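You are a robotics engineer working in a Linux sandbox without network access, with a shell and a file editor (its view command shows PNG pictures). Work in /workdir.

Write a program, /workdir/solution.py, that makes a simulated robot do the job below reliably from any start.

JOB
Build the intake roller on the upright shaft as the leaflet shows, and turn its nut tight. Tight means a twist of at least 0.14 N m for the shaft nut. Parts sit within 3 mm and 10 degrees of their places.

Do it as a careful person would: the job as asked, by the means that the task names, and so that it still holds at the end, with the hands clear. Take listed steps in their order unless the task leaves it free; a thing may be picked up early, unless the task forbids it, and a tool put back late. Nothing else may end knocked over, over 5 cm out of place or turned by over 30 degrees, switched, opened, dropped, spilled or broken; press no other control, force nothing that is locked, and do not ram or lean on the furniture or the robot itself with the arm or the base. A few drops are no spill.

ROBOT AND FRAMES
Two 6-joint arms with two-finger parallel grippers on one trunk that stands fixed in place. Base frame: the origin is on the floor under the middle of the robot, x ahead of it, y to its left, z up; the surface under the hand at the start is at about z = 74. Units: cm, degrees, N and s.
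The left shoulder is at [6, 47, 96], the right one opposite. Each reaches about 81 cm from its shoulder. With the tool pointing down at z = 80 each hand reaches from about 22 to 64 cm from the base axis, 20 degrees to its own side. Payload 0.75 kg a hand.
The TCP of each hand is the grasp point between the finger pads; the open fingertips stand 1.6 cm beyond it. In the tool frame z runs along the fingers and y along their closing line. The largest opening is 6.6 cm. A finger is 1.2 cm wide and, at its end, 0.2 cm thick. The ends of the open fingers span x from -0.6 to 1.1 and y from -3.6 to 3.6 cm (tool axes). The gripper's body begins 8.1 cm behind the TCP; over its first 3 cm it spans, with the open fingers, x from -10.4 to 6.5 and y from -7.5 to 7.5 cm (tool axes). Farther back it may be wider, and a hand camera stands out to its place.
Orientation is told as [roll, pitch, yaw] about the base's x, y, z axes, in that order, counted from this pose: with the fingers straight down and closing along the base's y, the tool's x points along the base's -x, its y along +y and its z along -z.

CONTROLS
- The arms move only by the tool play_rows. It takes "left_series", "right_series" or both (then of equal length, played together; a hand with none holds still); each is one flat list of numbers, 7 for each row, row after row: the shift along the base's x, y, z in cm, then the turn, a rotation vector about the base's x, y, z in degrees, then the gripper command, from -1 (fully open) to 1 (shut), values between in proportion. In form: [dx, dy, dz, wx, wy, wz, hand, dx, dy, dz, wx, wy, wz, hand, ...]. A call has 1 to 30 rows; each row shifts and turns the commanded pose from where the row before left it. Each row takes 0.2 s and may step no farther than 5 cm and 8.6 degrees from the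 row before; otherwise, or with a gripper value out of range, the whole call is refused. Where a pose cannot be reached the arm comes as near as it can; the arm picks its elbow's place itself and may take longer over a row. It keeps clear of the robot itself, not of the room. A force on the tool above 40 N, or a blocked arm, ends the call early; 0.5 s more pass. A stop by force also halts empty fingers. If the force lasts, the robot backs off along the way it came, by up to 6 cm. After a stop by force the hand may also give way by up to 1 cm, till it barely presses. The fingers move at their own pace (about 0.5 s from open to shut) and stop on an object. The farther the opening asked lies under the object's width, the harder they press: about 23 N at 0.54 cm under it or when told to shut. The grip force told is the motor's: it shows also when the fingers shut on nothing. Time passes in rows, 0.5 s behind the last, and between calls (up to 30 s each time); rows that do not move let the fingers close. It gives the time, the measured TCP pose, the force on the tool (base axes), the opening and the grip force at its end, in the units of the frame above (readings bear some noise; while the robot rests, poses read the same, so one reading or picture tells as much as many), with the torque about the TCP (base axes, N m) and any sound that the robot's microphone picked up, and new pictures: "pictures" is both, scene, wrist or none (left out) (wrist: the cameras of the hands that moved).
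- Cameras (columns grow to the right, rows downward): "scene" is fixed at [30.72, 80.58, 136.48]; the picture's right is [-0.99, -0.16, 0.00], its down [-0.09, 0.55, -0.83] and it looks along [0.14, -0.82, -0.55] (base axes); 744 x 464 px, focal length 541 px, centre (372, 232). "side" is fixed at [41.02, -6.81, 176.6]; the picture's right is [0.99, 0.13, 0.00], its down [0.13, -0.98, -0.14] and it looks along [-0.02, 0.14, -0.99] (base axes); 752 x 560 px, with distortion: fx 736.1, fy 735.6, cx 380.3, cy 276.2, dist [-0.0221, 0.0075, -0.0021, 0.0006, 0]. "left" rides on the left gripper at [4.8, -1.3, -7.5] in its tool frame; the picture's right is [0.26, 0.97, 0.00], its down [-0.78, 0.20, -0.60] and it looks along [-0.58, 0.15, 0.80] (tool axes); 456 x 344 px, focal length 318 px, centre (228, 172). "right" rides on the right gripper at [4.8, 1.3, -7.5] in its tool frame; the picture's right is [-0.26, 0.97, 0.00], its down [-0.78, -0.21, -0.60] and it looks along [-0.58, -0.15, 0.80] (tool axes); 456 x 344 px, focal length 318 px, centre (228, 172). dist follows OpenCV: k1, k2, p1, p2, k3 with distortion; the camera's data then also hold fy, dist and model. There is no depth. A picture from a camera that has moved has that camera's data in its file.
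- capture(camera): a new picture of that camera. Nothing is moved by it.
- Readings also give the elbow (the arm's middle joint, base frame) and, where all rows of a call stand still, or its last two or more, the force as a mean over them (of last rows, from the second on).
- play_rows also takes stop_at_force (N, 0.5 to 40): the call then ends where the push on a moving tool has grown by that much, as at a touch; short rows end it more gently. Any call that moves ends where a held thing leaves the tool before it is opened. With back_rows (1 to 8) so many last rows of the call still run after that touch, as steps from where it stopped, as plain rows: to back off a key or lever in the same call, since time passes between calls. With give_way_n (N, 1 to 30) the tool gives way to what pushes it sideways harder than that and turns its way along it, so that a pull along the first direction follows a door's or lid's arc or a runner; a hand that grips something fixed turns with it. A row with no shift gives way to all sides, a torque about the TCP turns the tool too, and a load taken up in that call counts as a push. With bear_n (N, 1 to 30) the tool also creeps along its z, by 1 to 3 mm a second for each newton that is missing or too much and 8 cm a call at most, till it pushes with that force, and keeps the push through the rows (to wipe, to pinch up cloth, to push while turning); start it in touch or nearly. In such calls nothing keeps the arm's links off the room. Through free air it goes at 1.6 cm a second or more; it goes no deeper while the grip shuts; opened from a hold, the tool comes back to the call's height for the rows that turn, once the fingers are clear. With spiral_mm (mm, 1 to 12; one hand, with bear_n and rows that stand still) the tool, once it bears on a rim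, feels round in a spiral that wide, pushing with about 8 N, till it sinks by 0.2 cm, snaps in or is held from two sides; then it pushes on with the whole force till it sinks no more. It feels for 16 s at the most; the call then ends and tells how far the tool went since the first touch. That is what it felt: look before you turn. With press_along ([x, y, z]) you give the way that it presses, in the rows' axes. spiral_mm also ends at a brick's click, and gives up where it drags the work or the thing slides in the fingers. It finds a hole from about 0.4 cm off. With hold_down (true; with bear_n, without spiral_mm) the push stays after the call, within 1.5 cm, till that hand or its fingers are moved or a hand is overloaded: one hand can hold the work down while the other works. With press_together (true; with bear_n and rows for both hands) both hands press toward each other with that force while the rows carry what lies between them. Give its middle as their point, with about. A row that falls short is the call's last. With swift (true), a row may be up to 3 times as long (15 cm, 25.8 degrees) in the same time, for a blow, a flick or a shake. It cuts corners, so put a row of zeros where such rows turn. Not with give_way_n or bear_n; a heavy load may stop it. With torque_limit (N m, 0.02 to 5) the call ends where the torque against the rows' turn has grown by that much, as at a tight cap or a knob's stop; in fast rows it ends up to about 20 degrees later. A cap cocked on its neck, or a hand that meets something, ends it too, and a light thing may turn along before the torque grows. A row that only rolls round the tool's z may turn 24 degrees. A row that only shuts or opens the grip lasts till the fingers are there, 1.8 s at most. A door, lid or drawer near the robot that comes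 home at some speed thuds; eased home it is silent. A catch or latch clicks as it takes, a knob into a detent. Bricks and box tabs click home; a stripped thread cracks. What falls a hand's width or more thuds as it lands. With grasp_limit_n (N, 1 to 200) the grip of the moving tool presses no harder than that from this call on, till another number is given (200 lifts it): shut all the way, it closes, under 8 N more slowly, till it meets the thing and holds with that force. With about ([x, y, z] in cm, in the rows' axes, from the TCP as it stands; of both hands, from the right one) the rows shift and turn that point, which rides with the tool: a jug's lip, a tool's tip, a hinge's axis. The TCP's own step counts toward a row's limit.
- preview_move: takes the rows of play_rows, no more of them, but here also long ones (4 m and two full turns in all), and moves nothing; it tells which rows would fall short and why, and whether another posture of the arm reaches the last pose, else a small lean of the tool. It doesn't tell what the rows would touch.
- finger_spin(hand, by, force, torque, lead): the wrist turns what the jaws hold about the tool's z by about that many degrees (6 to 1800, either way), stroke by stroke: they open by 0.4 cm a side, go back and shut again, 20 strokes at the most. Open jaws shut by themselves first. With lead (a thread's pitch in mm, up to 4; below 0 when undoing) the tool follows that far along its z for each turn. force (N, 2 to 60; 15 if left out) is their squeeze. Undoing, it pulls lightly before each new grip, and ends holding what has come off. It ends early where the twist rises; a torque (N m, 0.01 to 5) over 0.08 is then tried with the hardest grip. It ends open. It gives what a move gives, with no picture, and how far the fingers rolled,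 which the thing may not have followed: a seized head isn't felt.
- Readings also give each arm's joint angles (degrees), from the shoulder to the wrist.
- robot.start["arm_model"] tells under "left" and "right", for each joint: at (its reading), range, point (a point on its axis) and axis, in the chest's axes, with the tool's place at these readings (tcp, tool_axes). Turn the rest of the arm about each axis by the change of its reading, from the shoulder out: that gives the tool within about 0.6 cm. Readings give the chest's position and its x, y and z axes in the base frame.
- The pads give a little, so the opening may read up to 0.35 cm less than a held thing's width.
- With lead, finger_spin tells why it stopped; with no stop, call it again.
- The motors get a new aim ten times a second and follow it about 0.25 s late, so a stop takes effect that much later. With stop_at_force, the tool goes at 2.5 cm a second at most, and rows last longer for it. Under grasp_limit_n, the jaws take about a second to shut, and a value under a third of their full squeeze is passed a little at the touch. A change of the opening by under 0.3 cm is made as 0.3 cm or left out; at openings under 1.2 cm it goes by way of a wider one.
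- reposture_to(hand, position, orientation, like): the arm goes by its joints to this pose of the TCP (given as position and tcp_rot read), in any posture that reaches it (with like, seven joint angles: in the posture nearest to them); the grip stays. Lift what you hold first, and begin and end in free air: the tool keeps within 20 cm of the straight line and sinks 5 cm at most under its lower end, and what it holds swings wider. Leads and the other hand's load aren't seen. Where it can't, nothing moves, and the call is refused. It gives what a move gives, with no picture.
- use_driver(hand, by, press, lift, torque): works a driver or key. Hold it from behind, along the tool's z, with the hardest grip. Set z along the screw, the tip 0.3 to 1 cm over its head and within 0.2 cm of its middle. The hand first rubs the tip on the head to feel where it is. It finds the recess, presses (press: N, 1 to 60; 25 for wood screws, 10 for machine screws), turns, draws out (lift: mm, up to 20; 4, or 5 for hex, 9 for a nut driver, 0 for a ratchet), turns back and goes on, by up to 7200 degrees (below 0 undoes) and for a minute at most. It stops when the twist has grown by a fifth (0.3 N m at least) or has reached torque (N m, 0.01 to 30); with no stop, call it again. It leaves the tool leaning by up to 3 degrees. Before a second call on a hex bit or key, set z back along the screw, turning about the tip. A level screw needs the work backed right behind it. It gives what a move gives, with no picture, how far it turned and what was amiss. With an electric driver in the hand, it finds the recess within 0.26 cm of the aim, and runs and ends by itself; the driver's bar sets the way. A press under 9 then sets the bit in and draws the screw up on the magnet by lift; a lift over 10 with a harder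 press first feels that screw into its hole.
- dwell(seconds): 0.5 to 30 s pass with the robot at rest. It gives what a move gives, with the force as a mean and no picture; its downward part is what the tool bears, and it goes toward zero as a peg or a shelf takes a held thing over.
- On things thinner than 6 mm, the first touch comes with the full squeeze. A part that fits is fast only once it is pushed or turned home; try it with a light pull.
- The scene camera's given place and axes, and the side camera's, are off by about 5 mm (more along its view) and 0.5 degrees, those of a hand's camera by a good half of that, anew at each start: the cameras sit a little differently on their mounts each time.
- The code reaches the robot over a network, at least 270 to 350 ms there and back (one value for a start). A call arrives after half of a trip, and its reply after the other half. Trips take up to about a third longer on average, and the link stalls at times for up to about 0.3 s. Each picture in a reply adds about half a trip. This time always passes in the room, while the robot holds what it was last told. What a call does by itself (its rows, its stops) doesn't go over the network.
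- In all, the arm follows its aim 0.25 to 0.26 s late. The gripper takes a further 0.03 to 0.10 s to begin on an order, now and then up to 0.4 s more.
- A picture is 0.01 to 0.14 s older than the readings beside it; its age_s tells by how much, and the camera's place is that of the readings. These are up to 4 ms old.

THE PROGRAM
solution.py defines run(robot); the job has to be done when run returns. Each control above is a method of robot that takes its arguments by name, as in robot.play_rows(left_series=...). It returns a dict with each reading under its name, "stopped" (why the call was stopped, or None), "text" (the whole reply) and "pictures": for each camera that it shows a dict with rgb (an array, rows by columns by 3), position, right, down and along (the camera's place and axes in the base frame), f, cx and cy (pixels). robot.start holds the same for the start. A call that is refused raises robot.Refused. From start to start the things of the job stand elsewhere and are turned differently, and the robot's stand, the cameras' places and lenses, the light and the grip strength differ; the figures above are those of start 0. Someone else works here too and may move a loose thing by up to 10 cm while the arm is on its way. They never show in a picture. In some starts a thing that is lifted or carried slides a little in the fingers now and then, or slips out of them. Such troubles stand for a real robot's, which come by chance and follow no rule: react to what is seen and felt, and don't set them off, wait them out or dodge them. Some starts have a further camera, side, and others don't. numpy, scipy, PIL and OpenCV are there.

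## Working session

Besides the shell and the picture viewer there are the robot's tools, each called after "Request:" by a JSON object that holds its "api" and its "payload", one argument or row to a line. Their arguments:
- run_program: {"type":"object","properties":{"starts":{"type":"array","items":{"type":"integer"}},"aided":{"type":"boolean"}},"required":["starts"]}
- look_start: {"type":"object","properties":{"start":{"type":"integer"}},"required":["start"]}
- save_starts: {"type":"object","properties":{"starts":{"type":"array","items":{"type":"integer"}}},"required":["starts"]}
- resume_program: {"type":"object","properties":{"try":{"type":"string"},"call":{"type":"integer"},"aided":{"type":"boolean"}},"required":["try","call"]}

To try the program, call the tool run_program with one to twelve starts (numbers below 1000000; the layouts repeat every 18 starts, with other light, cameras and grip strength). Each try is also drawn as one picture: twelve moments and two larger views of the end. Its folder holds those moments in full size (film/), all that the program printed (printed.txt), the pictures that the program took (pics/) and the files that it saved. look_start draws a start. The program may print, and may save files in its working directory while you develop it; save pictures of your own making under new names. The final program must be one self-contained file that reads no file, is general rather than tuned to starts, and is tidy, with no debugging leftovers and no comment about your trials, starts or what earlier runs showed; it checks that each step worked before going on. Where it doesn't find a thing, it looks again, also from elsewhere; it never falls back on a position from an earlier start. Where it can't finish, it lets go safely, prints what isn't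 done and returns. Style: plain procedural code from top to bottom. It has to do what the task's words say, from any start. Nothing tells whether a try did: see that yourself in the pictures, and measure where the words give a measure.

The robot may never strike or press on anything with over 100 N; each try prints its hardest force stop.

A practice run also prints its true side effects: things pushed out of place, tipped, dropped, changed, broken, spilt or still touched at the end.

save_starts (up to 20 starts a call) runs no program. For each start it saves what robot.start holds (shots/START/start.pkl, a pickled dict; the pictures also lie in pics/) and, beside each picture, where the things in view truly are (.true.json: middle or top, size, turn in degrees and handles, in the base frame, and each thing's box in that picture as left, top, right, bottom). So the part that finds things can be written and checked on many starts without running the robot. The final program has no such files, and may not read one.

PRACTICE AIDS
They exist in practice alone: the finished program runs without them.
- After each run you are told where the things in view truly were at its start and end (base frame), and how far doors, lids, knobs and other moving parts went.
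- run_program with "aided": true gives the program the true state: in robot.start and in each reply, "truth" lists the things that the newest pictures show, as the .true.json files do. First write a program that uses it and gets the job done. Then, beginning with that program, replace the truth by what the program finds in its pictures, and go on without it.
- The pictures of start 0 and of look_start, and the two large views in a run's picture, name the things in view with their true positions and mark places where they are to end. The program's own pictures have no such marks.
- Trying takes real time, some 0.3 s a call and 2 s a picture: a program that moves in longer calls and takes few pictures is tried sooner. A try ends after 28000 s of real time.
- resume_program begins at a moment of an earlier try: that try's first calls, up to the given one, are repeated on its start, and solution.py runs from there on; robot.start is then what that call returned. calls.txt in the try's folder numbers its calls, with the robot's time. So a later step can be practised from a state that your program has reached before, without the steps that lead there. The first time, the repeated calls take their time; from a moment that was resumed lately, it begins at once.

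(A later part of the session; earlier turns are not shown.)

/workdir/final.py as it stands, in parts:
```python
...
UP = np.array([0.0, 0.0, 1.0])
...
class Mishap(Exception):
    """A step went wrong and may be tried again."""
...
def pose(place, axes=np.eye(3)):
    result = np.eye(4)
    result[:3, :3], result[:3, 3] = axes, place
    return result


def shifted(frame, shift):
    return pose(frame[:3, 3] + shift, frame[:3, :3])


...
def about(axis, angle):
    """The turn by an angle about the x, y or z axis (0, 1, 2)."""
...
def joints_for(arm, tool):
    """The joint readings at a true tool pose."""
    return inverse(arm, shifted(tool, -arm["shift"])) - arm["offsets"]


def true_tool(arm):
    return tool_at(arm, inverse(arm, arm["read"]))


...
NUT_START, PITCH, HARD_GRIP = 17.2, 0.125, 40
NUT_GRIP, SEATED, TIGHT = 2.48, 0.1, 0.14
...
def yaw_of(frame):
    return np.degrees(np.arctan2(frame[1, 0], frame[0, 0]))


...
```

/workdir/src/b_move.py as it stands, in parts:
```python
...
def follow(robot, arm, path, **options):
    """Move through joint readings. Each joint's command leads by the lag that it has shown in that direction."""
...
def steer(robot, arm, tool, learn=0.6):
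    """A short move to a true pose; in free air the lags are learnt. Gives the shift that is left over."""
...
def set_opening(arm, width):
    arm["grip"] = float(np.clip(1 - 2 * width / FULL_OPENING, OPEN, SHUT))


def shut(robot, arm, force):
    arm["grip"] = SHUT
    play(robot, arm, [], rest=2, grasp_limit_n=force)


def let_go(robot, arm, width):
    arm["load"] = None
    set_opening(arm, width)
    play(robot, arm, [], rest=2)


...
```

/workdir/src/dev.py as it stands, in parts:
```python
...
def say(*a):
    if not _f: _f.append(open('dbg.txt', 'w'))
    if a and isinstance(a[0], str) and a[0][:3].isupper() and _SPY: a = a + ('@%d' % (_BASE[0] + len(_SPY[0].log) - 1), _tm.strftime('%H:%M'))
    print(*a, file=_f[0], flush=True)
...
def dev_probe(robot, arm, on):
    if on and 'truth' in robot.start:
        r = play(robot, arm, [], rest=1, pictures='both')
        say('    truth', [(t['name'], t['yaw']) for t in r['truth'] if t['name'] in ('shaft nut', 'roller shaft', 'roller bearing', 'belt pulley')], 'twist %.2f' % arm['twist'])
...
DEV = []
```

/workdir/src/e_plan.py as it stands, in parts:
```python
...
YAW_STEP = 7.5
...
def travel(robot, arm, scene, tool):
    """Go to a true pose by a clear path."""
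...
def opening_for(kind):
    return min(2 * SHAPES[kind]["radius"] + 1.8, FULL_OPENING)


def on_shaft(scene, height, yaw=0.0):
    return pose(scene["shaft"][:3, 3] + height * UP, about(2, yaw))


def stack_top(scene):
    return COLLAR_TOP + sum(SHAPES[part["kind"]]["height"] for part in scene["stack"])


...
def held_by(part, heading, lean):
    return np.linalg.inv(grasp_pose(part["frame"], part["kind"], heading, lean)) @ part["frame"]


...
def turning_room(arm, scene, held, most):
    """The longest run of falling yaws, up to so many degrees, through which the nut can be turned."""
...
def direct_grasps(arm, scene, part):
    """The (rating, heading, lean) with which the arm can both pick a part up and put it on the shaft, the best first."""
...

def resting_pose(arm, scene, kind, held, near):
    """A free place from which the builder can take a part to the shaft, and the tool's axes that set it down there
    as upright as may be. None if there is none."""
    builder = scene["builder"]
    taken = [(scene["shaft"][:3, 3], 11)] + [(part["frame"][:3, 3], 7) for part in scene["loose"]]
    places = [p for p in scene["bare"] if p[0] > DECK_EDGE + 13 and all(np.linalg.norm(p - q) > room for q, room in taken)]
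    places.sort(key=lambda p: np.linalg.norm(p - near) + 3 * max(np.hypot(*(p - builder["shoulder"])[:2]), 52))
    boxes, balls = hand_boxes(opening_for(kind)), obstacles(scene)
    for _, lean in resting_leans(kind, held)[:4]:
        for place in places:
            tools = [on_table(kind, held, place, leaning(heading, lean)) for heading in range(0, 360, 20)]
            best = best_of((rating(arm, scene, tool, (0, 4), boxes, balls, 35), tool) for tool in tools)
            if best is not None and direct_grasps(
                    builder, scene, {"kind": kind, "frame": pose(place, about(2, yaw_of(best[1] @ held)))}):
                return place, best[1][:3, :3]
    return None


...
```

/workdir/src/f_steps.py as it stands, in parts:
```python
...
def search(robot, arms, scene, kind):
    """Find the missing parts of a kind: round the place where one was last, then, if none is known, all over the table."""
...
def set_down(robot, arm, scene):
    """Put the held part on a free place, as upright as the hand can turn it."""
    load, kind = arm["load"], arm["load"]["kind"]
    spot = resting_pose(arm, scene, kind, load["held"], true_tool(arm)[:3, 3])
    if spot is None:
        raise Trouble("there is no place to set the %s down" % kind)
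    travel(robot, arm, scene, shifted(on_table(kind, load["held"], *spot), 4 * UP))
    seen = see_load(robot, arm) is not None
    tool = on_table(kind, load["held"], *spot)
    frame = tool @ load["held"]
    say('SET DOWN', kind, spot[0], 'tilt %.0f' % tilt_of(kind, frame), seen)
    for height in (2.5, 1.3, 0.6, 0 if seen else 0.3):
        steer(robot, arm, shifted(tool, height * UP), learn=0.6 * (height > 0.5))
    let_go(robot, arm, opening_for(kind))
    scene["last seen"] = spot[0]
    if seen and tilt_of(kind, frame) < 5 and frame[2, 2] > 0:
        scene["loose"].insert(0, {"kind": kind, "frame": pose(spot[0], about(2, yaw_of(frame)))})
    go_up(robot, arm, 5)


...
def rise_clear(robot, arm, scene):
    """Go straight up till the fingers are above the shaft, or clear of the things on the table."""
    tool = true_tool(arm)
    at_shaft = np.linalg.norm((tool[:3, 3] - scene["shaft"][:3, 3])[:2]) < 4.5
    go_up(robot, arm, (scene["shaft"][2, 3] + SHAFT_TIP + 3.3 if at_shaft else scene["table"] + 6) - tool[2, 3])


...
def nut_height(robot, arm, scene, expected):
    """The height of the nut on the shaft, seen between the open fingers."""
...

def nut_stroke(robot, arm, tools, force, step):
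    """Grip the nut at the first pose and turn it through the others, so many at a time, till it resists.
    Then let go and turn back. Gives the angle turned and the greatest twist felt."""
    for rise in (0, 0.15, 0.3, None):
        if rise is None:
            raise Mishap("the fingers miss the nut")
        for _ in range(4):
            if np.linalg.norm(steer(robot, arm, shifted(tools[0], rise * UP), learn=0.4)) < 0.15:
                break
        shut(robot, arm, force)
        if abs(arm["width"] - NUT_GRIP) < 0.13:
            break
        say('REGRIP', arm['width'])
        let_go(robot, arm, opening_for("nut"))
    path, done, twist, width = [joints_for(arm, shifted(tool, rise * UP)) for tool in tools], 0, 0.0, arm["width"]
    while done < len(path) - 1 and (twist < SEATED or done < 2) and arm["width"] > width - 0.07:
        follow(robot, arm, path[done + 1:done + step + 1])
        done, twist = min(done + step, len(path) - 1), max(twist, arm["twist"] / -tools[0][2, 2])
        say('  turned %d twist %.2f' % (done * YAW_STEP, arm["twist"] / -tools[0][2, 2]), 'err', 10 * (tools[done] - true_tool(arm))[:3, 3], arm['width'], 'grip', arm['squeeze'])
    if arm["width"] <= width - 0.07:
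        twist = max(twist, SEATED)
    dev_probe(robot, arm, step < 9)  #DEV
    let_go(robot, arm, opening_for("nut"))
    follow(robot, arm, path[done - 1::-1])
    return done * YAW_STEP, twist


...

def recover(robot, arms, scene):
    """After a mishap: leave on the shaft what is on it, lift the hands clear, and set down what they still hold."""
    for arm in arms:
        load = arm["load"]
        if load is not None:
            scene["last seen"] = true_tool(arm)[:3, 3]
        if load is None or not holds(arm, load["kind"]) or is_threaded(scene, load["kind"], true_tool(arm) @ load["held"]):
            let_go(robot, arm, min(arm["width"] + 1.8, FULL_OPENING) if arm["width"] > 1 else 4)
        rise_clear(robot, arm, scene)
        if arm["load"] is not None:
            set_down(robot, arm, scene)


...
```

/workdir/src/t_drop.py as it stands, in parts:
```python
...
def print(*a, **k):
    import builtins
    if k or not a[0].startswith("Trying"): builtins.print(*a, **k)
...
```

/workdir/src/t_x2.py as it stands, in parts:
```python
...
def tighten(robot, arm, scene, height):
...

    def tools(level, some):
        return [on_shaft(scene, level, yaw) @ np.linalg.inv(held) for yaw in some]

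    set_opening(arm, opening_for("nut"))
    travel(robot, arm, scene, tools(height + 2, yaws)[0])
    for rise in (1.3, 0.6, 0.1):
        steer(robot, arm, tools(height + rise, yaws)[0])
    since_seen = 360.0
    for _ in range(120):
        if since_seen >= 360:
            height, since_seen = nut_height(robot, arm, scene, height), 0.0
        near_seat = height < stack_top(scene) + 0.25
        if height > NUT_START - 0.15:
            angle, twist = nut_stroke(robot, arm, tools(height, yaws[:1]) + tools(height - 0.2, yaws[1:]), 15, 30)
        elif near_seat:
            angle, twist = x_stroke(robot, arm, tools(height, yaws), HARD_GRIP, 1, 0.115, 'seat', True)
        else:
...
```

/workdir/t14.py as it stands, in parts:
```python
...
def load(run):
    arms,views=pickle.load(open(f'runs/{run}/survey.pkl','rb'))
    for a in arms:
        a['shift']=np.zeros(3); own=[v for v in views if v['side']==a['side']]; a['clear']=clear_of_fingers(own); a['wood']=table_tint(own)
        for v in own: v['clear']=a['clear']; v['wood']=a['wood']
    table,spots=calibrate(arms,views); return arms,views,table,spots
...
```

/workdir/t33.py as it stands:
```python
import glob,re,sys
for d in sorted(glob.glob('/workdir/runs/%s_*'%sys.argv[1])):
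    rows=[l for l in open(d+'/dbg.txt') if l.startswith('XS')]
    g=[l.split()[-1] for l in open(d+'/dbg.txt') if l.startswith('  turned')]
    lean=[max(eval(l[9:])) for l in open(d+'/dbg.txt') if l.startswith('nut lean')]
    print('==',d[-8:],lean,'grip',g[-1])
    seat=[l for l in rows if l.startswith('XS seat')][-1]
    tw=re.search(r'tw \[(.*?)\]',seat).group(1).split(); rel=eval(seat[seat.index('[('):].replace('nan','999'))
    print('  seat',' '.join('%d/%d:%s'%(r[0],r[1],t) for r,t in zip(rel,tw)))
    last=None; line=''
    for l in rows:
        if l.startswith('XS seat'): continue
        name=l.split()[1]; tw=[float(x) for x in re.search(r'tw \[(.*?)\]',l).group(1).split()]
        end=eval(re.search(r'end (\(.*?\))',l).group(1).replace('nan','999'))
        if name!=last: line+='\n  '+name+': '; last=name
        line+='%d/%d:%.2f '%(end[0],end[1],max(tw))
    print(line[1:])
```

```bash
cd /workdir && sed -i "s/seat\[seat.index('\[('):\]/seat[seat.index('[('):seat.rindex(']')+1]/" t33.py && python3 t33.py 031
```

```text
== 1_start0 [(9, -5)] grip 22.3
  seat 17/-93:0.04 9/-93:0.03 1/-93:0.03 -6/-93:0.02 -13/-93:0.03 -21/-93:0.03 -28/-93:0. -36/-93:0.03 -44/-93:0.06 -51/-93:0.04 -58/-93:-0.01 -66/-93:0.02 -73/-94:0.09 -80/-94:0.12
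  15: -86/-95:0.18 -86/-94:0.20 -87/-94:0.14 -87/-94:0.19 -87/-94:0.21 -88/-94:0.17 
  30: -88/-94:0.19 -88/-95:0.18 -88/-94:0.18 -89/-95:0.21 -89/-94:0.16 
  30fast: -90/-95:0.22 -90/-95:0.23 -90/-94:0.15 
  45: -86/-90:0.10 -90/-94:0.16 -90/-94:0.16 -90/-94:0.19 
  30low: -90/-95:0.20 -90/-95:0.21 -90/-95:0.27 
  30high: -90/-95:0.21 -90/-94:0.16 -90/-95:0.18 
  15: -90/-94:0.11 -90/-94:0.16 -90/-94:0.16 
== start112 [(9, -20)] grip 28.1
  seat -94/-93:0.03 -101/-94:0.13
  15: -106/-93:0.12 -112/-95:0.20 -112/-95:0.20 -112/-95:0.20 -112/-95:0.17 -113/-95:0.17 
  30: -117/-94:0.23 -119/-96:0.23 -119/-96:0.21 -118/-95:0.23 -118/-95:0.21 
  30fast: -118/-94:0.05 -118/-95:0.16 -118/-95:0.14 
  45: -119/-96:0.23 -118/-95:0.25 -118/-95:0.24 -118/-95:0.22 
  30low: -118/-95:0.20 -119/-95:0.21 -118/-95:0.23 
  30high: -119/-96:0.20 -119/-96:0.21 -119/-96:0.21 
  15: -118/-95:0.21 -118/-95:0.24 -118/-95:0.16 
== start113 [(9, -30)] grip 28.5
  seat -125/-93:-0.03 -133/-93:-0.02 -140/-93:0.01 -148/-93:0.01 -155/-93:0. -163/-93:0.09 -170/-93:0.03 -177/-94:0.09 175/-94:0.13
  15: 170/-95:0.14 169/-95:0.17 169/-95:0.13 169/-95:0.12 169/-95:0.14 169/-95:0.17 
  30: 167/-94:0.20 167/-94:0.14 166/-94:0.14 166/-95:0.15 166/-95:0.13 
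  30fast: 166/-94:0.04 166/-95:0.12 166/-94:0.14 
  45: 164/-94:0.13 164/-95:0.22 164/-94:0.19 163/-94:0.21 
  30low: 163/-95:0.17 163/-95:0.17 163/-95:0.15 
  30high: 163/-95:0.15 163/-95:0.16 163/-95:0.14 
  15: 163/-94:0.10 163/-94:0.11 163/-94:0.10 
== _start16 [(9, -20)] grip 33.0
  seat 174/-93:-0.01 167/-93:0.06 159/-93:-0.01 152/-92:-0.03 144/-90:-0.03 137/-90:0.03 129/-92:0.05 122/-93:0.03 114/-93:0.09 107/-93:0.11 100/-93:0.13
  15: 86/-94:0.16 76/-95:0.19 71/-95:0.26 72/-95:0.27 72/-95:0.23 72/-95:0.28 
  30: 72/-95:0.24 71/-95:0.20 71/-95:0.20 71/-95:0.25 71/-95:0.28 
  30fast: 72/-95:0.11 72/-95:0.15 72/-95:0.09 
  45: 71/-96:0.25 70/-96:0.23 71/-96:0.25 71/-96:0.22 
  30low: 71/-95:0.24 71/-95:0.25 71/-95:0.23 
  30high: 71/-95:0.23 72/-95:0.24 71/-95:0.20 
  15: 72/-95:0.22 72/-95:0.22 72/-95:0.25 
== _start23 [(9, -30)] grip 32.9
  seat -8/-93:0.03 -16/-93:0.02 -23/-93:0.06 -30/-93:0.01 -38/-93:0.01 -46/-93:0.04 -53/-94:0.05 -60/-94:0.1 -67/-94:0.14
  15: -71/-95:0.19 -73/-95:0.18 -79/-95:0.20 -79/-95:0.19 -79/-95:0.19 -79/-95:0.20 
  30: -79/-95:0.24 -79/-95:0.23 -79/-95:0.19 -79/-95:0.19 -79/-95:0.23 
  30fast: -79/-95:0.17 -79/-95:0.18 -79/-95:0.17 
  45: -78/-94:0.26 -78/-94:0.20 -78/-94:0.18 -78/-94:0.20 
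  30low: -80/-96:0.22 -79/-95:0.24 -80/-96:0.19 
  30high: -80/-96:0.23 -79/-95:0.19 -80/-96:0.20 
  15: -79/-95:0.23 -79/-95:0.20 -79/-95:0.24 
== _start41 [(9, -30)] grip 23.1
  seat -61/-94:0.12 -64/-94:0.16
  15: -71/-95:0.14 -70/-94:0.15 -70/-94:0.19 -70/-95:0.14 -71/-95:0.14 -70/-95:0.13 
  30: -71/-95:0.18 -71/-95:0.17 -72/-95:0.16 -77/-94:0.22 -79/-95:0.19 
  30fast: -78/-94:0.17 -78/-95:0.23 -77/-94:0.15 
  45: -79/-96:0.20 -78/-95:0.17 -74/-91:0.20 -79/-95:0.25 
  30low: -78/-95:0.18 -78/-95:0.18 -78/-94:0.20 
  30high: -78/-95:0.23 -78/-95:0.21 -78/-94:0.20 
  15: -78/-94:0.20 -78/-95:0.20 -78/-94:0.17 
== _start45 [(9, -5)] grip 22.2
  seat 57/-92:0.03 49/-92:0.06 42/-92:0.02 34/-92:0.02 27/-92:0.01 19/-92:0.03 12/-92:0.03 5/-92:0.02 -3/-92:0.04 -11/-92:0.02 -18/-92:0.02 -26/-92:0.04 -33/-93:0.01 -41/-93:0.03 -48/-93:-0.01 -56/-93:0.05 -63/-93:0.08 -71/-93:0.01 -78/-93:0.03 -86/-93:0. -93/-93:0.05 -101/-93:0.04 -108/-94:0.07 -115/-94:0.13
  15: -122/-95:0.21 -124/-95:0.21 -124/-95:0.21 -125/-95:0.22 -126/-95:0.22 -131/-95:0.25 
  30: -133/-95:0.22 -133/-95:0.25 -133/-95:0.23 -133/-95:0.21 -133/-95:0.24 
  30fast: -133/-95:0.12 -133/-95:0.19 -133/-95:0.22 
  45: -133/-95:0.22 -133/-94:0.22 -133/-94:0.22 -133/-94:0.20 
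  30low: -133/-95:0.22 -133/-95:0.20 -133/-95:0.25 
  30high: -133/-95:0.23 -133/-95:0.21 -133/-95:0.22 
  15: -133/-95:0.20 -133/-95:0.25 -133/-95:0.20 
== 1_start5 [(9, -30)] grip 32.9
  seat -57/-94:0.05 -58/-95:0.18
  15: -57/-95:0.16 -59/-94:0.11 -65/-94:0.18 -65/-94:0.18 -65/-95:0.20 -65/-94:0.11 -65/-95:0.13 
  30: -65/-95:0.15 -65/-95:0.16 -65/-95:0.17 -65/-95:0.12 -65/-95:0.15 
  30fast: -65/-95:0.16 -65/-95:0.16 -65/-95:0.14 
  45: -66/-96:0.20 -66/-96:0.19 -66/-96:0.19 -66/-96:0.18 
  30low: -65/-95:0.21 -65/-95:0.23 -65/-95:0.22 
  30high: -65/-95:0.18 -65/-95:0.13 -65/-95:0.19 
  15: -64/-94:0.13 -65/-94:0.16 -65/-94:0.17 
```

```bash
cd /workdir && for s in 0 41 5 113 112; do echo == $s; grep -E '^XS (30|45) ' runs/031_start$s/dbg.txt | sed -E 's/ free.*//' | cut -c1-150 | tail -6; done; grep -B6 -A14 'STOPPED' runs/031_start5/dbg.txt | cut -c1-200
```

```text
== 0
XS 30 30.0 tw [0.16 0.14 0.19 0.21] w 2.48 2.48 e [-0.35 -0.68  0.64] end (-89.0, -95.0, -96.0)
XS 30 30.0 tw [0.13 0.16 0.11 0.1 ] w 2.46 2.48 e [-1.63 -0.44 -0.44] end (-89.0, -94.0, -96.0)
XS 45 22.5 tw [0.05 0.1  0.02] w 2.48 2.24 e [-1.79  0.06 -0.86] end (-86.0, -90.0, -92.0)
XS 45 45.0 tw [0.14 0.12 0.16 0.15 0.16 0.11] w 2.51 2.51 e [ 0.04 -0.61  0.17] end (-90.0, -94.0, -96.0)
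XS 45 45.0 tw [0.14 0.11 0.14 0.13 0.16 0.15] w 2.51 2.51 e [-1.15 -1.08 -1.09] end (-90.0, -94.0, -95.0)
XS 45 45.0 tw [0.1  0.16 0.19 0.1  0.14 0.15] w 2.51 2.51 e [-0.6  -1.28 -0.91] end (-90.0, -94.0, -96.0)
== 41
XS 30 30.0 tw [0.14 0.13 0.17 0.22] w 2.48 2.48 e [-1.18 -0.99 -0.26] end (-77.0, -94.0, -94.0)
XS 30 30.0 tw [0.15 0.19 0.12 0.15] w 2.44 2.52 e [ 0.92  0.2  -0.68] end (-79.0, -95.0, -95.0)
XS 45 45.0 tw [0.2  0.09 0.2  0.13 0.15 0.1 ] w 2.48 2.48 e [ 0.47  0.67 -0.16] end (-79.0, -96.0, -96.0)
XS 45 45.0 tw [0.13 0.1  0.17 0.12 0.11 0.17] w 2.48 2.48 e [ 0.77 -0.16  0.08] end (-78.0, -95.0, -95.0)
XS 45 45.0 tw [0.18 0.11 0.13 0.15 0.2  0.04] w 2.48 2.37 e [-1.3  -1.37  0.56] end (-74.0, -91.0, -91.0)
XS 45 45.0 tw [0.21 0.11 0.25 0.13 0.21 0.12] w 2.48 2.48 e [ 0.45  0.79 -0.05] end (-79.0, -95.0, -95.0)
== 5
XS 30 30.0 tw [0.08 0.12 0.04 0.12] w 2.46 2.46 e [-0.36 -0.41  0.9 ] end (-65.0, -95.0, -97.0)
XS 30 30.0 tw [0.11 0.12 0.03 0.15] w 2.46 2.46 e [-0.65 -0.4   0.75] end (-65.0, -95.0, -98.0)
XS 45 45.0 tw [0.2  0.17 0.19 0.09 0.18 0.16] w 2.46 2.43 e [-0.89  0.61  0.25] end (-66.0, -96.0, -96.0)
XS 45 45.0 tw [0.15 0.12 0.19 0.11 0.14 0.14] w 2.46 2.43 e [ 0.13  0.38 -0.08] end (-66.0, -96.0, -97.0)
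XS 45 45.0 tw [0.13 0.19 0.13 0.   0.19 0.1 ] w 2.46 2.46 e [ 1.05  0.23 -0.85] end (-66.0, -96.0, -96.0)
XS 45 45.0 tw [0.18 0.13 0.12 0.03 0.1  0.1 ] w 2.46 2.43 e [0.05 0.32 0.41] end (-66.0, -96.0, -96.0)
== 113
XS 30 30.0 tw [0.14 0.06 0.15 0.1 ] w 2.51 2.43 e [-0.45 -0.48  0.83] end (166.0, -95.0, -96.0)
XS 30 30.0 tw [0.12 0.03 0.13 0.1 ] w 2.51 2.43 e [-0.04 -0.5   0.18] end (166.0, -95.0, -96.0)
XS 45 45.0 tw [0.13 0.13 0.09 0.05 0.13 0.08] w 2.47 2.47 e [-0.38 -0.04  0.09] end (164.0, -94.0, -96.0)
XS 45 45.0 tw [0.21 0.1  0.12 0.07 0.22 0.15] w 2.47 2.47 e [ 0.14 -0.35  0.18] end (164.0, -95.0, -96.0)
XS 45 45.0 tw [0.19 0.13 0.18 0.03 0.14 0.14] w 2.47 2.47 e [ 0.59 -0.13  0.35] end (164.0, -94.0, -96.0)
XS 45 45.0 tw [0.21 0.13 0.13 0.04 0.2  0.07] w 2.47 2.47 e [-0.51 -0.18 -0.54] end (163.0, -94.0, -95.0)
== 112
XS 30 30.0 tw [0.21 0.23 0.18 0.08] w 2.48 2.45 e [-2.38  0.05  0.95] end (-118.0, -95.0, 85.0)
XS 30 30.0 tw [0.21 0.19 0.19 0.05] w 2.48 2.45 e [-2.09  0.27  1.53] end (-118.0, -95.0, 84.0)
XS 45 45.0 tw [0.16 0.2  0.19 0.16 0.18 0.23] w 2.48 2.48 e [-1.33  0.14  0.26] end (-119.0, -96.0, 84.0)
XS 45 45.0 tw [0.15 0.25 0.19 0.18 0.16 0.19] w 2.48 2.48 e [-2.45 -0.04  0.71] end (-118.0, -95.0, 84.0)
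XS 45 45.0 tw [0.12 0.24 0.19 0.11 0.12 0.21] w 2.48 2.48 e [-3.38  0.17  1.25] end (-118.0, -95.0, 85.0)
XS 45 45.0 tw [0.13 0.21 0.22 0.17 0.14 0.2 ] w 2.48 2.48 e [-1.73  0.09  1.56] end (-118.0, -95.0, 85.0)
  steer [ 0.04 -0.2   0.1   0.64 -0.1  -0.2 ] left [-0.01 -0.23  0.2   0.03  0.01 -0.26] mm [-0.48  0.48  1.19] F [-2.4  1.5  0.9] bend 52
XS 15 15.0 tw [0.11 0.16] w 2.46 2.46 e [-1.39 -0.14 -0.66] end (-57.0, -95.0, -95.0) free (-56.0, -93.0, -94.0) [] @800 01:21
  steer [-0.06  0.29  0.27  0.22  0.04 -0.36] left [-0.04 -0.05  0.61 -0.13 -0.22 -0.14] mm [-1.85  0.67 -3.34] F [-1.4  1.6  0.5] bend 52
  steer [-0.04 -0.05  0.61 -0.13 -0.22 -0.14] left [ 0.15 -0.19 -1.11 -0.3  -0.33  0.28] mm [ 4.51 -3.56 10.07] F [ 2.4 -1.7  1.8] bend 52
  steer [ 0.15 -0.19 -1.11 -0.3  -0.33  0.28] left [ 0.12 -0.22  0.6   0.26  0.17  0.04] mm [-0.51  3.46 -1.97] F [-3.5  2.8 -0.3] bend 52
  steer [ 0.12 -0.22  0.6   0.26  0.17  0.04] left [ 0.02 -0.16 -1.1   0.07  0.61  0.03] mm [ 2.31 -1.63  8.24] F [ 3.6 -3.7  1.5] bend 52
STOPPED stopped in row 1 (left hand): the held thing left the tool; the commanded pose is now the measured one ["left joints allow a turn about the tool's z of: [160.0, -180.0]", 'stopped in row 1 (le
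MISHAP the left arm was stopped @809 01:21
TRUTH [('belt pulley', [51.1, 2.9, 78.5], 3), ('black spacer', [51.2, 2.8, 80.2], 3), ('green intake wheel', [51.6, 2.5, 88.5], 3), ('black spacer', [51.3, 2.6, 83.7], 3), ('orange star wheel', [51.4,
travel 2 2.4 [47.9   5.25 97.47]
on shaft? nut rate 0.89 [-0.02  0.01 -0.  ]
   keep 103
travel 2 2.4 [50.44  2.81 94.53]
  steer [ 0.    0.14  1.46  0.67 -0.85 -0.99] left [ 0.14 -0.18 -0.31 -0.13  0.39 -0.13] mm [0.85 1.09 3.39] F [ 1.3 -2.2  1.5] bend 39
  steer [ 0.14 -0.01  0.71  0.09 -0.71 -0.64] left [ 0.16 -0.01  0.18  0.05 -0.   -0.28] mm [ 0.96  1.77 -0.96] F [ 1.  -1.6  2.1] bend 40
  steer [ 0.16  0.14  0.86  0.21 -0.77 -0.64] left [ 0.11  0.12 -0.02 -0.09 -0.25  0.1 ] mm [ 1.08 -0.   -0.93] F [ 0.2 -1.1  1.9] bend 40
nut at [-0.01  0.01 16.41] 0.85
   keep 104
  steer [ 0.09  0.22 -0.13 -0.05 -0.19 -0.01] left [-0.    0.09 -0.44 -0.02  0.23 -0.  ] mm [ 0.54 -0.6   1.63] F [ 2.5 -3.4  1.8] bend 40
  steer [-0.    0.09 -0.44 -0.02  0.23 -0.  ] left [-0.12 -0.32  1.04  0.29 -0.26 -0.11] mm [-2.04  1.54 -2.6 ] F [-3.6  3.6  0.3] bend 40
  steer [-0.12 -0.32  1.04  0.29 -0.26 -0.11] left [-0.16  0.22 -0.04  0.2   0.3  -0.11] mm [-1.23 -0.05 -2.22] F [ 6.7 -8.6  0.3] bend 40
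```

```bash
cd /workdir && cat > t34.py <<'EOF'
import glob,pickle,re,numpy as np
np.set_printoptions(precision=2,suppress=True,linewidth=200)
G=[]
for d in sorted(glob.glob('runs/03[01]_*')):
    for k in range(1,9):
        try: arms,scene=pickle.load(open(d+'/ck_%d.pkl'%k,'rb'))
        except Exception: continue
        b=scene['builder']; G.append(b['lag'][0]-b['lag'][1])
G=np.array(G); print(len(G)); print(np.percentile(G,[0,10,50,90,99,100],axis=0))
for d in sorted(glob.glob('runs/03[01]_*')):
    on=False; errs=[]; last=None; shuts=[]; n=0; its=[]
    for l in open(d+'/dbg.txt'):
        if l.startswith('nut at'): on=True
        if not on: continue
        if l.startswith('  steer'):
            last=np.array(re.search(r'mm \[(.*?)\]',l).group(1).split(),float); errs.append(last); n+=1
        elif (l.startswith('  turned') or l.startswith('XS')) and last is not None: shuts.append(last); last=None; its.append(n); n=0
    e=np.linalg.norm(errs,axis=1); s=np.linalg.norm(shuts,axis=1); z=np.array(errs)[:,2]
    print(d[5:],len(e),'>5mm',(e>5).sum(),'max %.1f'%e.max(),'z range %.1f %.1f'%(z.min(),z.max()),'| strokes',len(s),'shut err>1.5',(s>1.5).sum(),'>3',(s>3).sum(),'its %.1f'%np.mean(its))
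EOF
python3 t34.py
```

```text
160
[[ 0.1   0.87 -0.25 -0.53 -0.3  -0.25]
 [ 0.2   1.37  0.19 -0.04  0.05 -0.04]
 [ 0.3   1.65  0.62  0.24  0.44  0.22]
 [ 0.4   1.94  1.1   0.63  0.83  0.52]
 [ 0.52  2.13  1.49  0.98  0.96  0.81]
 [ 0.54  2.41  1.52  1.11  1.27  0.96]]
030_start105 90 >5mm 2 max 5.6 z range -4.8 5.6 | strokes 41 shut err>1.5 11 >3 2 its 2.2
030_start110 36 >5mm 1 max 5.7 z range -3.5 5.5 | strokes 17 shut err>1.5 5 >3 1 its 2.1
030_start112 59 >5mm 2 max 6.7 z range -3.6 6.6 | strokes 32 shut err>1.5 4 >3 0 its 1.8
030_start113 60 >5mm 1 max 5.3 z range -4.0 4.6 | strokes 34 shut err>1.5 6 >3 2 its 1.8
030_start114 51 >5mm 0 max 3.4 z range -1.9 2.2 | strokes 31 shut err>1.5 2 >3 0 its 1.6
030_start119 65 >5mm 0 max 4.7 z range -3.3 4.6 | strokes 41 shut err>1.5 3 >3 0 its 1.6
030_start122 42 >5mm 3 max 7.1 z range -6.9 3.4 | strokes 23 shut err>1.5 4 >3 2 its 1.8
030_start123 60 >5mm 0 max 3.7 z range -3.5 3.5 | strokes 37 shut err>1.5 4 >3 1 its 1.6
030_start125 64 >5mm 2 max 8.7 z range -8.4 4.8 | strokes 40 shut err>1.5 5 >3 2 its 1.6
030_start41 87 >5mm 0 max 4.9 z range -4.8 4.8 | strokes 47 shut err>1.5 7 >3 4 its 1.9
030_start45 31 >5mm 0 max 4.8 z range -1.2 3.5 | strokes 17 shut err>1.5 0 >3 0 its 1.8
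030_start95 99 >5mm 4 max 7.5 z range -5.1 6.6 | strokes 52 shut err>1.5 6 >3 2 its 1.9
031_start0 106 >5mm 5 max 9.2 z range -5.0 8.9 | strokes 44 shut err>1.5 10 >3 5 its 2.4
031_start112 93 >5mm 1 max 5.1 z range -3.6 4.4 | strokes 53 shut err>1.5 7 >3 1 its 1.8
031_start113 81 >5mm 1 max 5.3 z range -2.8 3.8 | strokes 55 shut err>1.5 3 >3 1 its 1.5
031_start16 86 >5mm 5 max 14.1 z range -5.7 12.1 | strokes 52 shut err>1.5 4 >3 3 its 1.7
031_start23 105 >5mm 1 max 5.2 z range -4.7 4.6 | strokes 55 shut err>1.5 8 >3 2 its 1.9
031_start41 114 >5mm 6 max 12.2 z range -8.2 11.4 | strokes 56 shut err>1.5 5 >3 0 its 2.0
031_start45 72 >5mm 0 max 4.4 z range -3.5 2.9 | strokes 38 shut err>1.5 4 >3 0 its 1.9
031_start5 109 >5mm 5 max 11.6 z range -6.1 10.1 | strokes 57 shut err>1.5 7 >3 0 its 1.9
```

```bash
cd /workdir && cat > t35.py <<'EOF'
import sys,re,numpy as np
L=[l.rstrip() for l in open('runs/%s/dbg.txt'%sys.argv[1])]
start=next(i for i,l in enumerate(L) if l.startswith('nut at'))
big=[i for i in range(start,len(L)) if L[i].startswith('  steer') and np.linalg.norm(np.array(re.search(r'mm \[(.*?)\]',L[i]).group(1).split(),float))>9]
i=big[0]
for l in L[i-9:i+6]: print(re.sub(r' +',' ',l)[:150])
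EOF
python3 t35.py 031_start16; echo; python3 t35.py 031_start41; echo; python3 t35.py 031_start0
```

```text
XS 30fast 30.0 tw [0.11] w 2.5 2.46 e [ 0.71 -0.37 0.12] end (72.0, -95.0, -97.0) free (74.0, -93.0, -95.0) [] @892 01:29
 steer [-0.02 0.15 -0.42 0.09 0.29 0.08] left [-0.04 0.1 -0.31 0.03 0.21 -0. ] mm [0.59 0.09 0.67] F [-6.76 -5.34 -1.21] bend 48
XS 30fast 30.0 tw [0.15] w 2.5 2.48 e [-0.67 -0.25 -0.65] end (72.0, -95.0, -97.0) free (74.0, -93.0, -95.0) [] @899 01:30
 steer [ 0.09 -0.02 0.02 0.03 -0. 0.01] left [ 0.04 -0.09 0.17 -0.06 -0.1 0. ] mm [-0.41 -0.01 -0.02] F [-6.8 -4.9 -1.3] bend 48
XS 30fast 30.0 tw [0.09] w 2.5 2.46 e [ 0.29 -0.45 -0.47] end (72.0, -95.0, -96.0) free (74.0, -93.0, -95.0) [] @906 01:30
 steer [-0.07 -0.16 0.22 0.2 -0.17 -0.15] left [ 0.05 -0.17 0.23 -0.06 -0.16 -0.02] mm [-0.42 0.03 0.48] F [-4.68 -3.62 -0.67] bend 47
XS 45 45.0 tw [0.11 0.25 0.12 0.21 0.18 0.22] w 2.46 2.46 e [-0.98 -0.22 -0.8 ] end (71.0, -96.0, -98.0) free (73.0, -93.0, -95.0) [] @919 01:31
 steer [ 0.05 0.15 -0.27 0.27 0.03 0.14] left [ 0.06 0.19 -0.33 0.12 0.12 0.22] mm [-0.02 1.33 0.06] F [-3.1 -2.8 -1. ] bend 47
XS 45 45.0 tw [0.17 0.2 0.19 0.19 0.11 0.23] w 2.46 2.48 e [ 0.06 -0.24 -0.1 ] end (70.0, -96.0, -98.0) free (73.0, -94.0, -95.0) [] @931 01:32
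 steer [ 0.04 -0.31 0.46 0.16 -0.28 -0.04] left [ 0.04 -0.31 -1.36 -0.33 -0.47 0.39] mm [ 6.1 4.07 12.07] F [ 8.6 6.3 -1.8] bend 47
 steer [ 0.04 -0.31 -1.36 -0.33 -0.47 0.39] left [-0.04 0.08 0.01 0.01 1.25 -0.13] mm [-3.21 -2.69 -2.32] F [ 0.5 0.1 -2.4] bend 47
 steer [-0.04 0.08 0.01 0.01 1.25 -0.13] left [-0.05 0.08 0.36 0.02 -0.08 0.09] mm [-0.63 -1.08 -3.03] F [-0.6 -0.8 -2.6] bend 47
 steer [-0.05 0.08 0.36 0.02 -0.08 0.09] left [ 0.03 0.2 0.22 -0.02 0.03 0.09] mm [-1.03 -0.48 -3.53] F [ 3.2 2.8 -1.1] bend 47
XS 45 45.0 tw [0.15 0.25 0.15 0.23 0.15 0.25] w 2.46 2.48 e [ 1.86 -0.27 1.79] end (71.0, -96.0, -97.0) free (73.0, -93.0, -95.0) [] @946 01:33
 steer [-0.04 -0.02 -0.19 0.41 0.18 -0.55] left [-0.03 -0.25 0.27 0.08 -0.17 -0.33] mm [-0.22 -0.27 1.18] F [-7.33 -5.31 -1.26] bend 47

 steer [-0.03 -0.49 -0.62 0.15 0.57 0.49] left [ 0. 0.01 0.11 -0.12 0.29 0.18] mm [-0.94 0.96 -1.3 ] F [ 1.4 -3.3 -2.3] bend 40
 steer [ 0. 0.01 0.11 -0.12 0.29 0.18] left [ 0.01 0. 0.22 -0.09 0.19 0.13] mm [-0.93 1.08 -1.79] F [ 1.9 -3.5 -1.4] bend 40
 steer [ 0.01 0. 0.22 -0.09 0.19 0.13] left [-0. -0.04 0.42 -0.04 -0.07 0.02] mm [-0.89 0.83 -2.19] F [ 2.1 -2.3 -1.4] bend 40
 steer [-0. -0.04 0.42 -0.04 -0.07 0.02] left [-0.02 0.14 0.18 -0.03 -0.16 0.01] mm [-0.43 -0.14 -2.59] F [ 4. -5.1 -1.6] bend 40
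 turned 75 twist 0.00 err [-0.5 1.83 -3.07] 2.52 grip 13.7
nut at [-0. 0.03 17.04] 0.86
 keep 89
 steer [-0.18 -0.68 -0.59 0.29 0.2 -0.02] left [-0.17 0.02 -0.12 0.07 -0.06 0.25] mm [-0.76 -1.66 0.67] F [ 4.1 -4.6 -1.4] bend 40
 steer [-0.17 0.02 -0.12 0.07 -0.06 0.25] left [-0.18 0.31 -0.12 0.18 0.2 0.1 ] mm [-1.15 -0.75 -2.56] F [ 3.4 -4. -1.2] bend 40
 steer [-0.18 0.31 -0.12 0.18 0.2 0.1 ] left [-0.02 -0.78 -0.07 -0.04 -0.12 -0.29] mm [ 0.38 -1.12 8.97] F [-5.8 8. -0.8] bend 40
 steer [-0.02 -0.78 -0.07 -0.04 -0.12 -0.29] left [ 0.05 0.04 0.13 0.04 -0.23 0.18] mm [ 0.6 0.18 -0.9 ] F [ 4.6 -6.8 -0.8] bend 40
 turned 75 twist -0.02 err [ 0.21 1.09 -1.68] 2.48 grip 22.7
 steer [ 0.04 -0.44 -0.27 0.46 0.07 -0.45] left [-0.01 -0.2 0.66 0.09 -0.02 -0.16] mm [-1.23 1.74 -1.99] F [ 8. -10.7 -0.4] bend 40
 steer [-0.01 -0.2 0.66 0.09 -0.02 -0.16] left [-0.02 -0.17 0.58 0.11 -0.28 -0. ] mm [-0.65 0.78 -1.48] F [ 6.1 -8.4 0. ] bend 40
 steer [-0.02 -0.17 0.58 0.11 -0.28 -0. ] left [-0.01 -0.12 0.52 0.11 -0.26 0.01] mm [-0.55 0.68 -1.58] F [ 5.5 -8. 1. ] bend 40

XS seat 120.0 tw [ 0.06 0.07 0.06 0.02 0.03 0.02 0.05 0.04 -0.01 0.02 0.05 0.03 0.1 0.05 0.04 0.02] w 2.48 2.48 e [-0.81 -1.8 -0.61] end (20.0, -93.0,
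 steer [-0.29 0.22 -0.35 0.39 0.18 -0.29] left [-0.25 0.25 -0.41 0.3 0.25 -0.24] mm [-0.61 -1.35 -0.17] F [-4.3 4.3 -0.3] bend 38
XS seat 120.0 tw [-0.01 0.04 0.02 0.04 0.05 0.03 0.05 0.07 0.03 0.03 0.02 0.03 0.02 0.01 0.03 0.03] w 2.48 2.48 e [-0.75 -0.57 -0.1 ] end (-99.0, -93.
 steer [-0.01 0.28 -0.52 -0.12 0.4 0.06] left [-0.01 0.22 -0.42 -0.12 0.34 0.15] mm [-0.2 -0.5 -0.01] F [-4.6 6.2 -1.4] bend 38
XS seat 120.0 tw [-0.01 0.03 0.03 0.02 0.06 0.01 0.01 0.02 0. 0.03 0.03 -0.01 0.01 0.01 0.02 -0. ] w 2.51 2.51 e [-1.57 -1.28 -0.3 ] end (143.0, -93.0
nut at [ 0. -0. 16.49] 0.71
 keep 93
 steer [-0.08 0.28 -0.52 -0.01 0.39 -0.22] left [-0.08 0.28 -0.54 -0.01 0.41 -0.22] mm [-0.31 -0.89 0.15] F [-3.4 3.5 0. ] bend 38
XS seat 120.0 tw [ 0.02 0.02 -0.02 0.01 0.04 0.02 0.01 0.04 0.01 0.04 0.03 0.06 0.01 0.04 0.04 0.01] w 2.48 2.48 e [-1.1 -1.82 -0.31] end (24.0, -92.0
 steer [-0.13 -0.24 0.45 0.14 -0.43 0.05] left [-0.14 -0.29 -1.15 0.21 0.75 0.04] mm [ 0.88 -1.86 8.95] F [-3.1 4.6 -0.8] bend 38
 steer [-0.14 -0.29 -1.15 0.21 0.75 0.04] left [-0.03 0.17 -0.01 -0.11 0. -0. ] mm [-0.5 -0.4 -1.65] F [ 4. -4.2 -1.3] bend 38
 steer [-0.03 0.17 -0.01 -0.11 0. -0. ] left [-0.04 0.25 -0.06 -0.07 0.06 -0.02] mm [-0.5 -0.29 -2.15] F [ 4.5 -4.6 -2.3] bend 38
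 steer [-0.04 0.25 -0.06 -0.07 0.06 -0.02] left [-0.03 0.25 0.25 0.03 -0.08 0.03] mm [-0.7 0.41 -3.75] F [-2.6 2. 0.5] bend 38
XS seat 105.0 tw [ 0.04 0.03 0.03 0.02 0.03 0.03 0. 0.03 0.06 0.04 -0.01 0.02 0.09 0.12] w 2.48 2.48 e [-0.31 -1.21 1.87] end (-80.0, -94.0, -94.0) fr
 steer [-0.56 -0.1 -0.57 -0.03 0.28 -0.37] left [-0.04 -0.04 -0.04 -0.03 0.17 0.03] mm [-0.63 -0.01 0.52] F [ 1.6 -0.4 -2.6] bend 43
```

```bash
cd /workdir && cp -r src src_030 && python3 - <<'EOF'
s=open('src/f_steps.py').read()
a=s.index('def nut_stroke('); b=s.index('def recover(')
new='''def nut_stroke(robot, arm, tools, force, step, enough=SEATED):
    """Grip the nut at the first pose and turn it through the others, so many at a time, till the twist is enough or the
    pads roll off. Then let go and turn back. Gives the angle turned and the greatest twist felt."""
    for rise in (0, 0.15, 0.3, None):
        if rise is None:
            raise Mishap("the fingers miss the nut")
        for _ in range(4):
            if np.linalg.norm(steer(robot, arm, shifted(tools[0], rise * UP), learn=0.4)) < 0.15:
                break
        shut(robot, arm, force)
        if abs(arm["width"] - NUT_GRIP) < 0.13:
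            break
        say('REGRIP', arm['width'])
        let_go(robot, arm, opening_for("nut"))
    path, done, twist = [joints_for(arm, shifted(tool, rise * UP)) for tool in tools], 0, 0.0
    rolled_off = arm["width"] - 0.1
    while done < len(path) - 1 and (twist < enough or done < 2) and arm["width"] > rolled_off:
        follow(robot, arm, path[done + 1:done + step + 1])
        done, twist = min(done + step, len(path) - 1), max(twist, arm["twist"] / -tools[0][2, 2])
        say('  turned %d twist %.2f' % (done * YAW_STEP, arm["twist"] / -tools[0][2, 2]), 'err', 10 * (tools[done] - true_tool(arm))[:3, 3], arm['width'], 'grip', arm['squeeze'])
    if arm["width"] <= rolled_off:
        twist = max(twist, SEATED)
    dev_probe(robot, arm, step < 9)  #DEV
    let_go(robot, arm, opening_for("nut"))
    follow(robot, arm, path[done - 1::-1])
    return done * YAW_STEP, twist


def run_down(robot, arm, scene, tools, height):
    """Turn the nut in long strokes, pressing till its thread has caught, until it resists on the bearing."""
    since_seen = 360.0
    for _ in range(100):
        if since_seen >= 360:
            height, since_seen = nut_height(robot, arm, scene, height), 0.0
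        near_seat = height < stack_top(scene) + 0.3
        if height > NUT_START - 0.15:
            angle, twist = nut_stroke(robot, arm, tools(height)[:1] + tools(height - 0.2)[1:], 15, 30)
        else:
            angle, twist = nut_stroke(robot, arm, tools(height), HARD_GRIP, 3 if near_seat else 30)
        height, since_seen = height - PITCH * angle / 360, since_seen + angle
        if near_seat and twist >= SEATED:
            return nut_height(robot, arm, scene, height)
    raise Mishap("the nut does not come down on the bearing")


def tighten(robot, arm, scene, height):
    """Run the nut down, then give it slow strokes on which the hardest grip slips. Gives the twist that it bears."""
    held = held_by({"kind": "nut", "frame": np.eye(4)}, 0, scene["nut lean"]) @ pose(0.03 * UP)
    yaws = turning_room(arm, scene, held, 180)
    first = len(yaws) // 2 - 3

    def tools(level):
        return [on_shaft(scene, level, yaw) @ np.linalg.inv(held) for yaw in yaws]

    set_opening(arm, opening_for("nut"))
    travel(robot, arm, scene, tools(height + 2)[0])
    for rise in (1.3, 0.6, 0.1):
        steer(robot, arm, tools(height + rise)[0])
    height = nut_height(robot, arm, scene, height)
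    if height > stack_top(scene) + 0.15:
        height = run_down(robot, arm, scene, tools, height)
    follow(robot, arm, [joints_for(arm, tool) for tool in tools(height)[:first + 1]])
    twists = []
    while len(twists) < 36 and sum(twist > TIGHT + 0.02 for twist in twists) < 8:
        level = max(height - len(twists) * PITCH / 8, stack_top(scene))
        twists.append(nut_stroke(robot, arm, tools(level)[first:first + 7], HARD_GRIP, 1, np.inf)[1])
    height, twist = nut_height(robot, arm, scene, level), np.median(sorted(twists)[-8:])
    rise_clear(robot, arm, scene)
    if height > stack_top(scene) + 0.2:
        raise Mishap("the nut has not come down on the bearing")
    if twist < TIGHT:
        raise Mishap("the nut is not tight")
    return twist


'''
s=s[:a]+new+s[b:]
s=s.replace('''    since_seen = 360.0
    for _ in range(100):''','''    since_seen = 0.0
    for _ in range(100):''')
s=s.replace('''    spot = resting_pose(arm, scene, kind, load["held"], true_tool(arm)[:3, 3])
    if spot is None:''','''    here = true_tool(arm)[:3, 3]
    spot = resting_pose(arm, scene, kind, load["held"], here) or resting_pose(arm, scene, kind, load["held"], here, True)
    if spot is None:''')
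open('src/f_steps.py','w').write(s)
s=open('src/e_plan.py').read()
s=s.replace('''def resting_pose(arm, scene, kind, held, near):
    """A free place from which the builder can take a part to the shaft, and the tool's axes that set it down there
    as upright as may be. None if there is none."""''','''def resting_pose(arm, scene, kind, held, near, anywhere=False):
    """A free place, anywhere or one from which the builder can take a part to the shaft, and the tool's axes that set
    it down there as upright as may be. None if there is none."""''')
s=s.replace('''            if best is not None and direct_grasps(
                    builder, scene, {"kind": kind, "frame": pose(place, about(2, yaw_of(best[1] @ held)))}):
                return place, best[1][:3, :3]''','''            if best is None:
                continue
            part = {"kind": kind, "frame": pose(place, about(2, yaw_of(best[1] @ held)))}
            if anywhere or direct_grasps(builder, scene, part):
                return place, best[1][:3, :3]''')
open('src/e_plan.py','w').write(s)
EOF
diff -r src_030 src | head -150
```

```text
diff -r src_030/e_plan.py src/e_plan.py
283,285c283,285
< def resting_pose(arm, scene, kind, held, near):
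<     """A free place from which the builder can take a part to the shaft, and the tool's axes that set it down there
<     as upright as may be. None if there is none."""
---
> def resting_pose(arm, scene, kind, held, near, anywhere=False):
>     """A free place, anywhere or one from which the builder can take a part to the shaft, and the tool's axes that set
>     it down there as upright as may be. None if there is none."""
295,296c295,298
<             if best is not None and direct_grasps(
<                     builder, scene, {"kind": kind, "frame": pose(place, about(2, yaw_of(best[1] @ held)))}):
---
>             if best is None:
>                 continue
>             part = {"kind": kind, "frame": pose(place, about(2, yaw_of(best[1] @ held)))}
>             if anywhere or direct_grasps(builder, scene, part):
diff -r src_030/f_steps.py src/f_steps.py
242c242,243
<     spot = resting_pose(arm, scene, kind, load["held"], true_tool(arm)[:3, 3])
---
>     here = true_tool(arm)[:3, 3]
>     spot = resting_pose(arm, scene, kind, load["held"], here) or resting_pose(arm, scene, kind, load["held"], here, True)
372,374c373,375
< def nut_stroke(robot, arm, tools, force, step):
<     """Grip the nut at the first pose and turn it through the others, so many at a time, till it resists.
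<     Then let go and turn back. Gives the angle turned and the greatest twist felt."""
---
> def nut_stroke(robot, arm, tools, force, step, enough=SEATED):
>     """Grip the nut at the first pose and turn it through the others, so many at a time, till the twist is enough or the
>     pads roll off. Then let go and turn back. Gives the angle turned and the greatest twist felt."""
386,387c387,389
<     path, done, twist, width = [joints_for(arm, shifted(tool, rise * UP)) for tool in tools], 0, 0.0, arm["width"]
<     while done < len(path) - 1 and (twist < SEATED or done < 2) and arm["width"] > width - 0.07:
---
>     path, done, twist = [joints_for(arm, shifted(tool, rise * UP)) for tool in tools], 0, 0.0
>     rolled_off = arm["width"] - 0.1
>     while done < len(path) - 1 and (twist < enough or done < 2) and arm["width"] > rolled_off:
391c393
<     if arm["width"] <= width - 0.07:
---
>     if arm["width"] <= rolled_off:
399,413c401,404
< def tighten(robot, arm, scene, height):
<     """Run the nut down, then give it short strokes on which the hardest grip slips. Gives the twist that it bears."""
<     held = held_by({"kind": "nut", "frame": np.eye(4)}, 0, scene["nut lean"]) @ pose(0.03 * UP)
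<     yaws = turning_room(arm, scene, held, 180)
<     middle = yaws[len(yaws) // 2 - 1:][:3]
< 
<     def tools(level, some):
<         return [on_shaft(scene, level, yaw) @ np.linalg.inv(held) for yaw in some]
< 
<     set_opening(arm, opening_for("nut"))
<     travel(robot, arm, scene, tools(height + 2, yaws)[0])
<     for rise in (1.3, 0.6, 0.1):
<         steer(robot, arm, tools(height + rise, yaws)[0])
<     since_seen, twists = 360.0, [0.0] * int(height < stack_top(scene) + 0.15)
<     for _ in range(120):
---
> def run_down(robot, arm, scene, tools, height):
>     """Turn the nut in long strokes, pressing till its thread has caught, until it resists on the bearing."""
>     since_seen = 0.0
>     for _ in range(100):
417,426d407
<         if len(twists) == 1:
<             follow(robot, arm, [joints_for(arm, tool) for tool in tools(height, yaws[yaws >= middle[0]])])
<         if twists:
<             twists.append(nut_stroke(robot, arm, tools(height, middle), HARD_GRIP, 1)[1])
<             if len(twists) >= 7 and np.median(twists[-5:]) > TIGHT + 0.02 or len(twists) > 24:
<                 break
<             if len(twists) >= 4 and max(twists[-3:]) < SEATED:
<                 follow(robot, arm, [joints_for(arm, tool) for tool in tools(height, yaws[yaws >= middle[0]][::-1])])
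<                 twists = []
<             continue
428c409
<             angle, twist = nut_stroke(robot, arm, tools(height, yaws[:1]) + tools(height - 0.2, yaws[1:]), 15, 30)
---
>             angle, twist = nut_stroke(robot, arm, tools(height)[:1] + tools(height - 0.2)[1:], 15, 30)
430c411
<             angle, twist = nut_stroke(robot, arm, tools(height, yaws), HARD_GRIP, 3 if near_seat else 30)
---
>             angle, twist = nut_stroke(robot, arm, tools(height), HARD_GRIP, 3 if near_seat else 30)
433c414,430
<             twists = [twist]
---
>             return nut_height(robot, arm, scene, height)
>     raise Mishap("the nut does not come down on the bearing")
> 
> 
> def tighten(robot, arm, scene, height):
>     """Run the nut down, then give it slow strokes on which the hardest grip slips. Gives the twist that it bears."""
>     held = held_by({"kind": "nut", "frame": np.eye(4)}, 0, scene["nut lean"]) @ pose(0.03 * UP)
>     yaws = turning_room(arm, scene, held, 180)
>     first = len(yaws) // 2 - 3
> 
>     def tools(level):
>         return [on_shaft(scene, level, yaw) @ np.linalg.inv(held) for yaw in yaws]
> 
>     set_opening(arm, opening_for("nut"))
>     travel(robot, arm, scene, tools(height + 2)[0])
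>     for rise in (1.3, 0.6, 0.1):
>         steer(robot, arm, tools(height + rise)[0])
434a432,439
>     if height > stack_top(scene) + 0.15:
>         height = run_down(robot, arm, scene, tools, height)
>     follow(robot, arm, [joints_for(arm, tool) for tool in tools(height)[:first + 1]])
>     twists = []
>     while len(twists) < 36 and sum(twist > TIGHT + 0.02 for twist in twists) < 8:
>         level = max(height - len(twists) * PITCH / 8, stack_top(scene))
>         twists.append(nut_stroke(robot, arm, tools(level)[first:first + 7], HARD_GRIP, 1, np.inf)[1])
>     height, twist = nut_height(robot, arm, scene, level), np.median(sorted(twists)[-8:])
438c443
<     if max(twists, default=0) < TIGHT:
---
>     if twist < TIGHT:
440c445
<     return max(twists)
---
>     return twist
```

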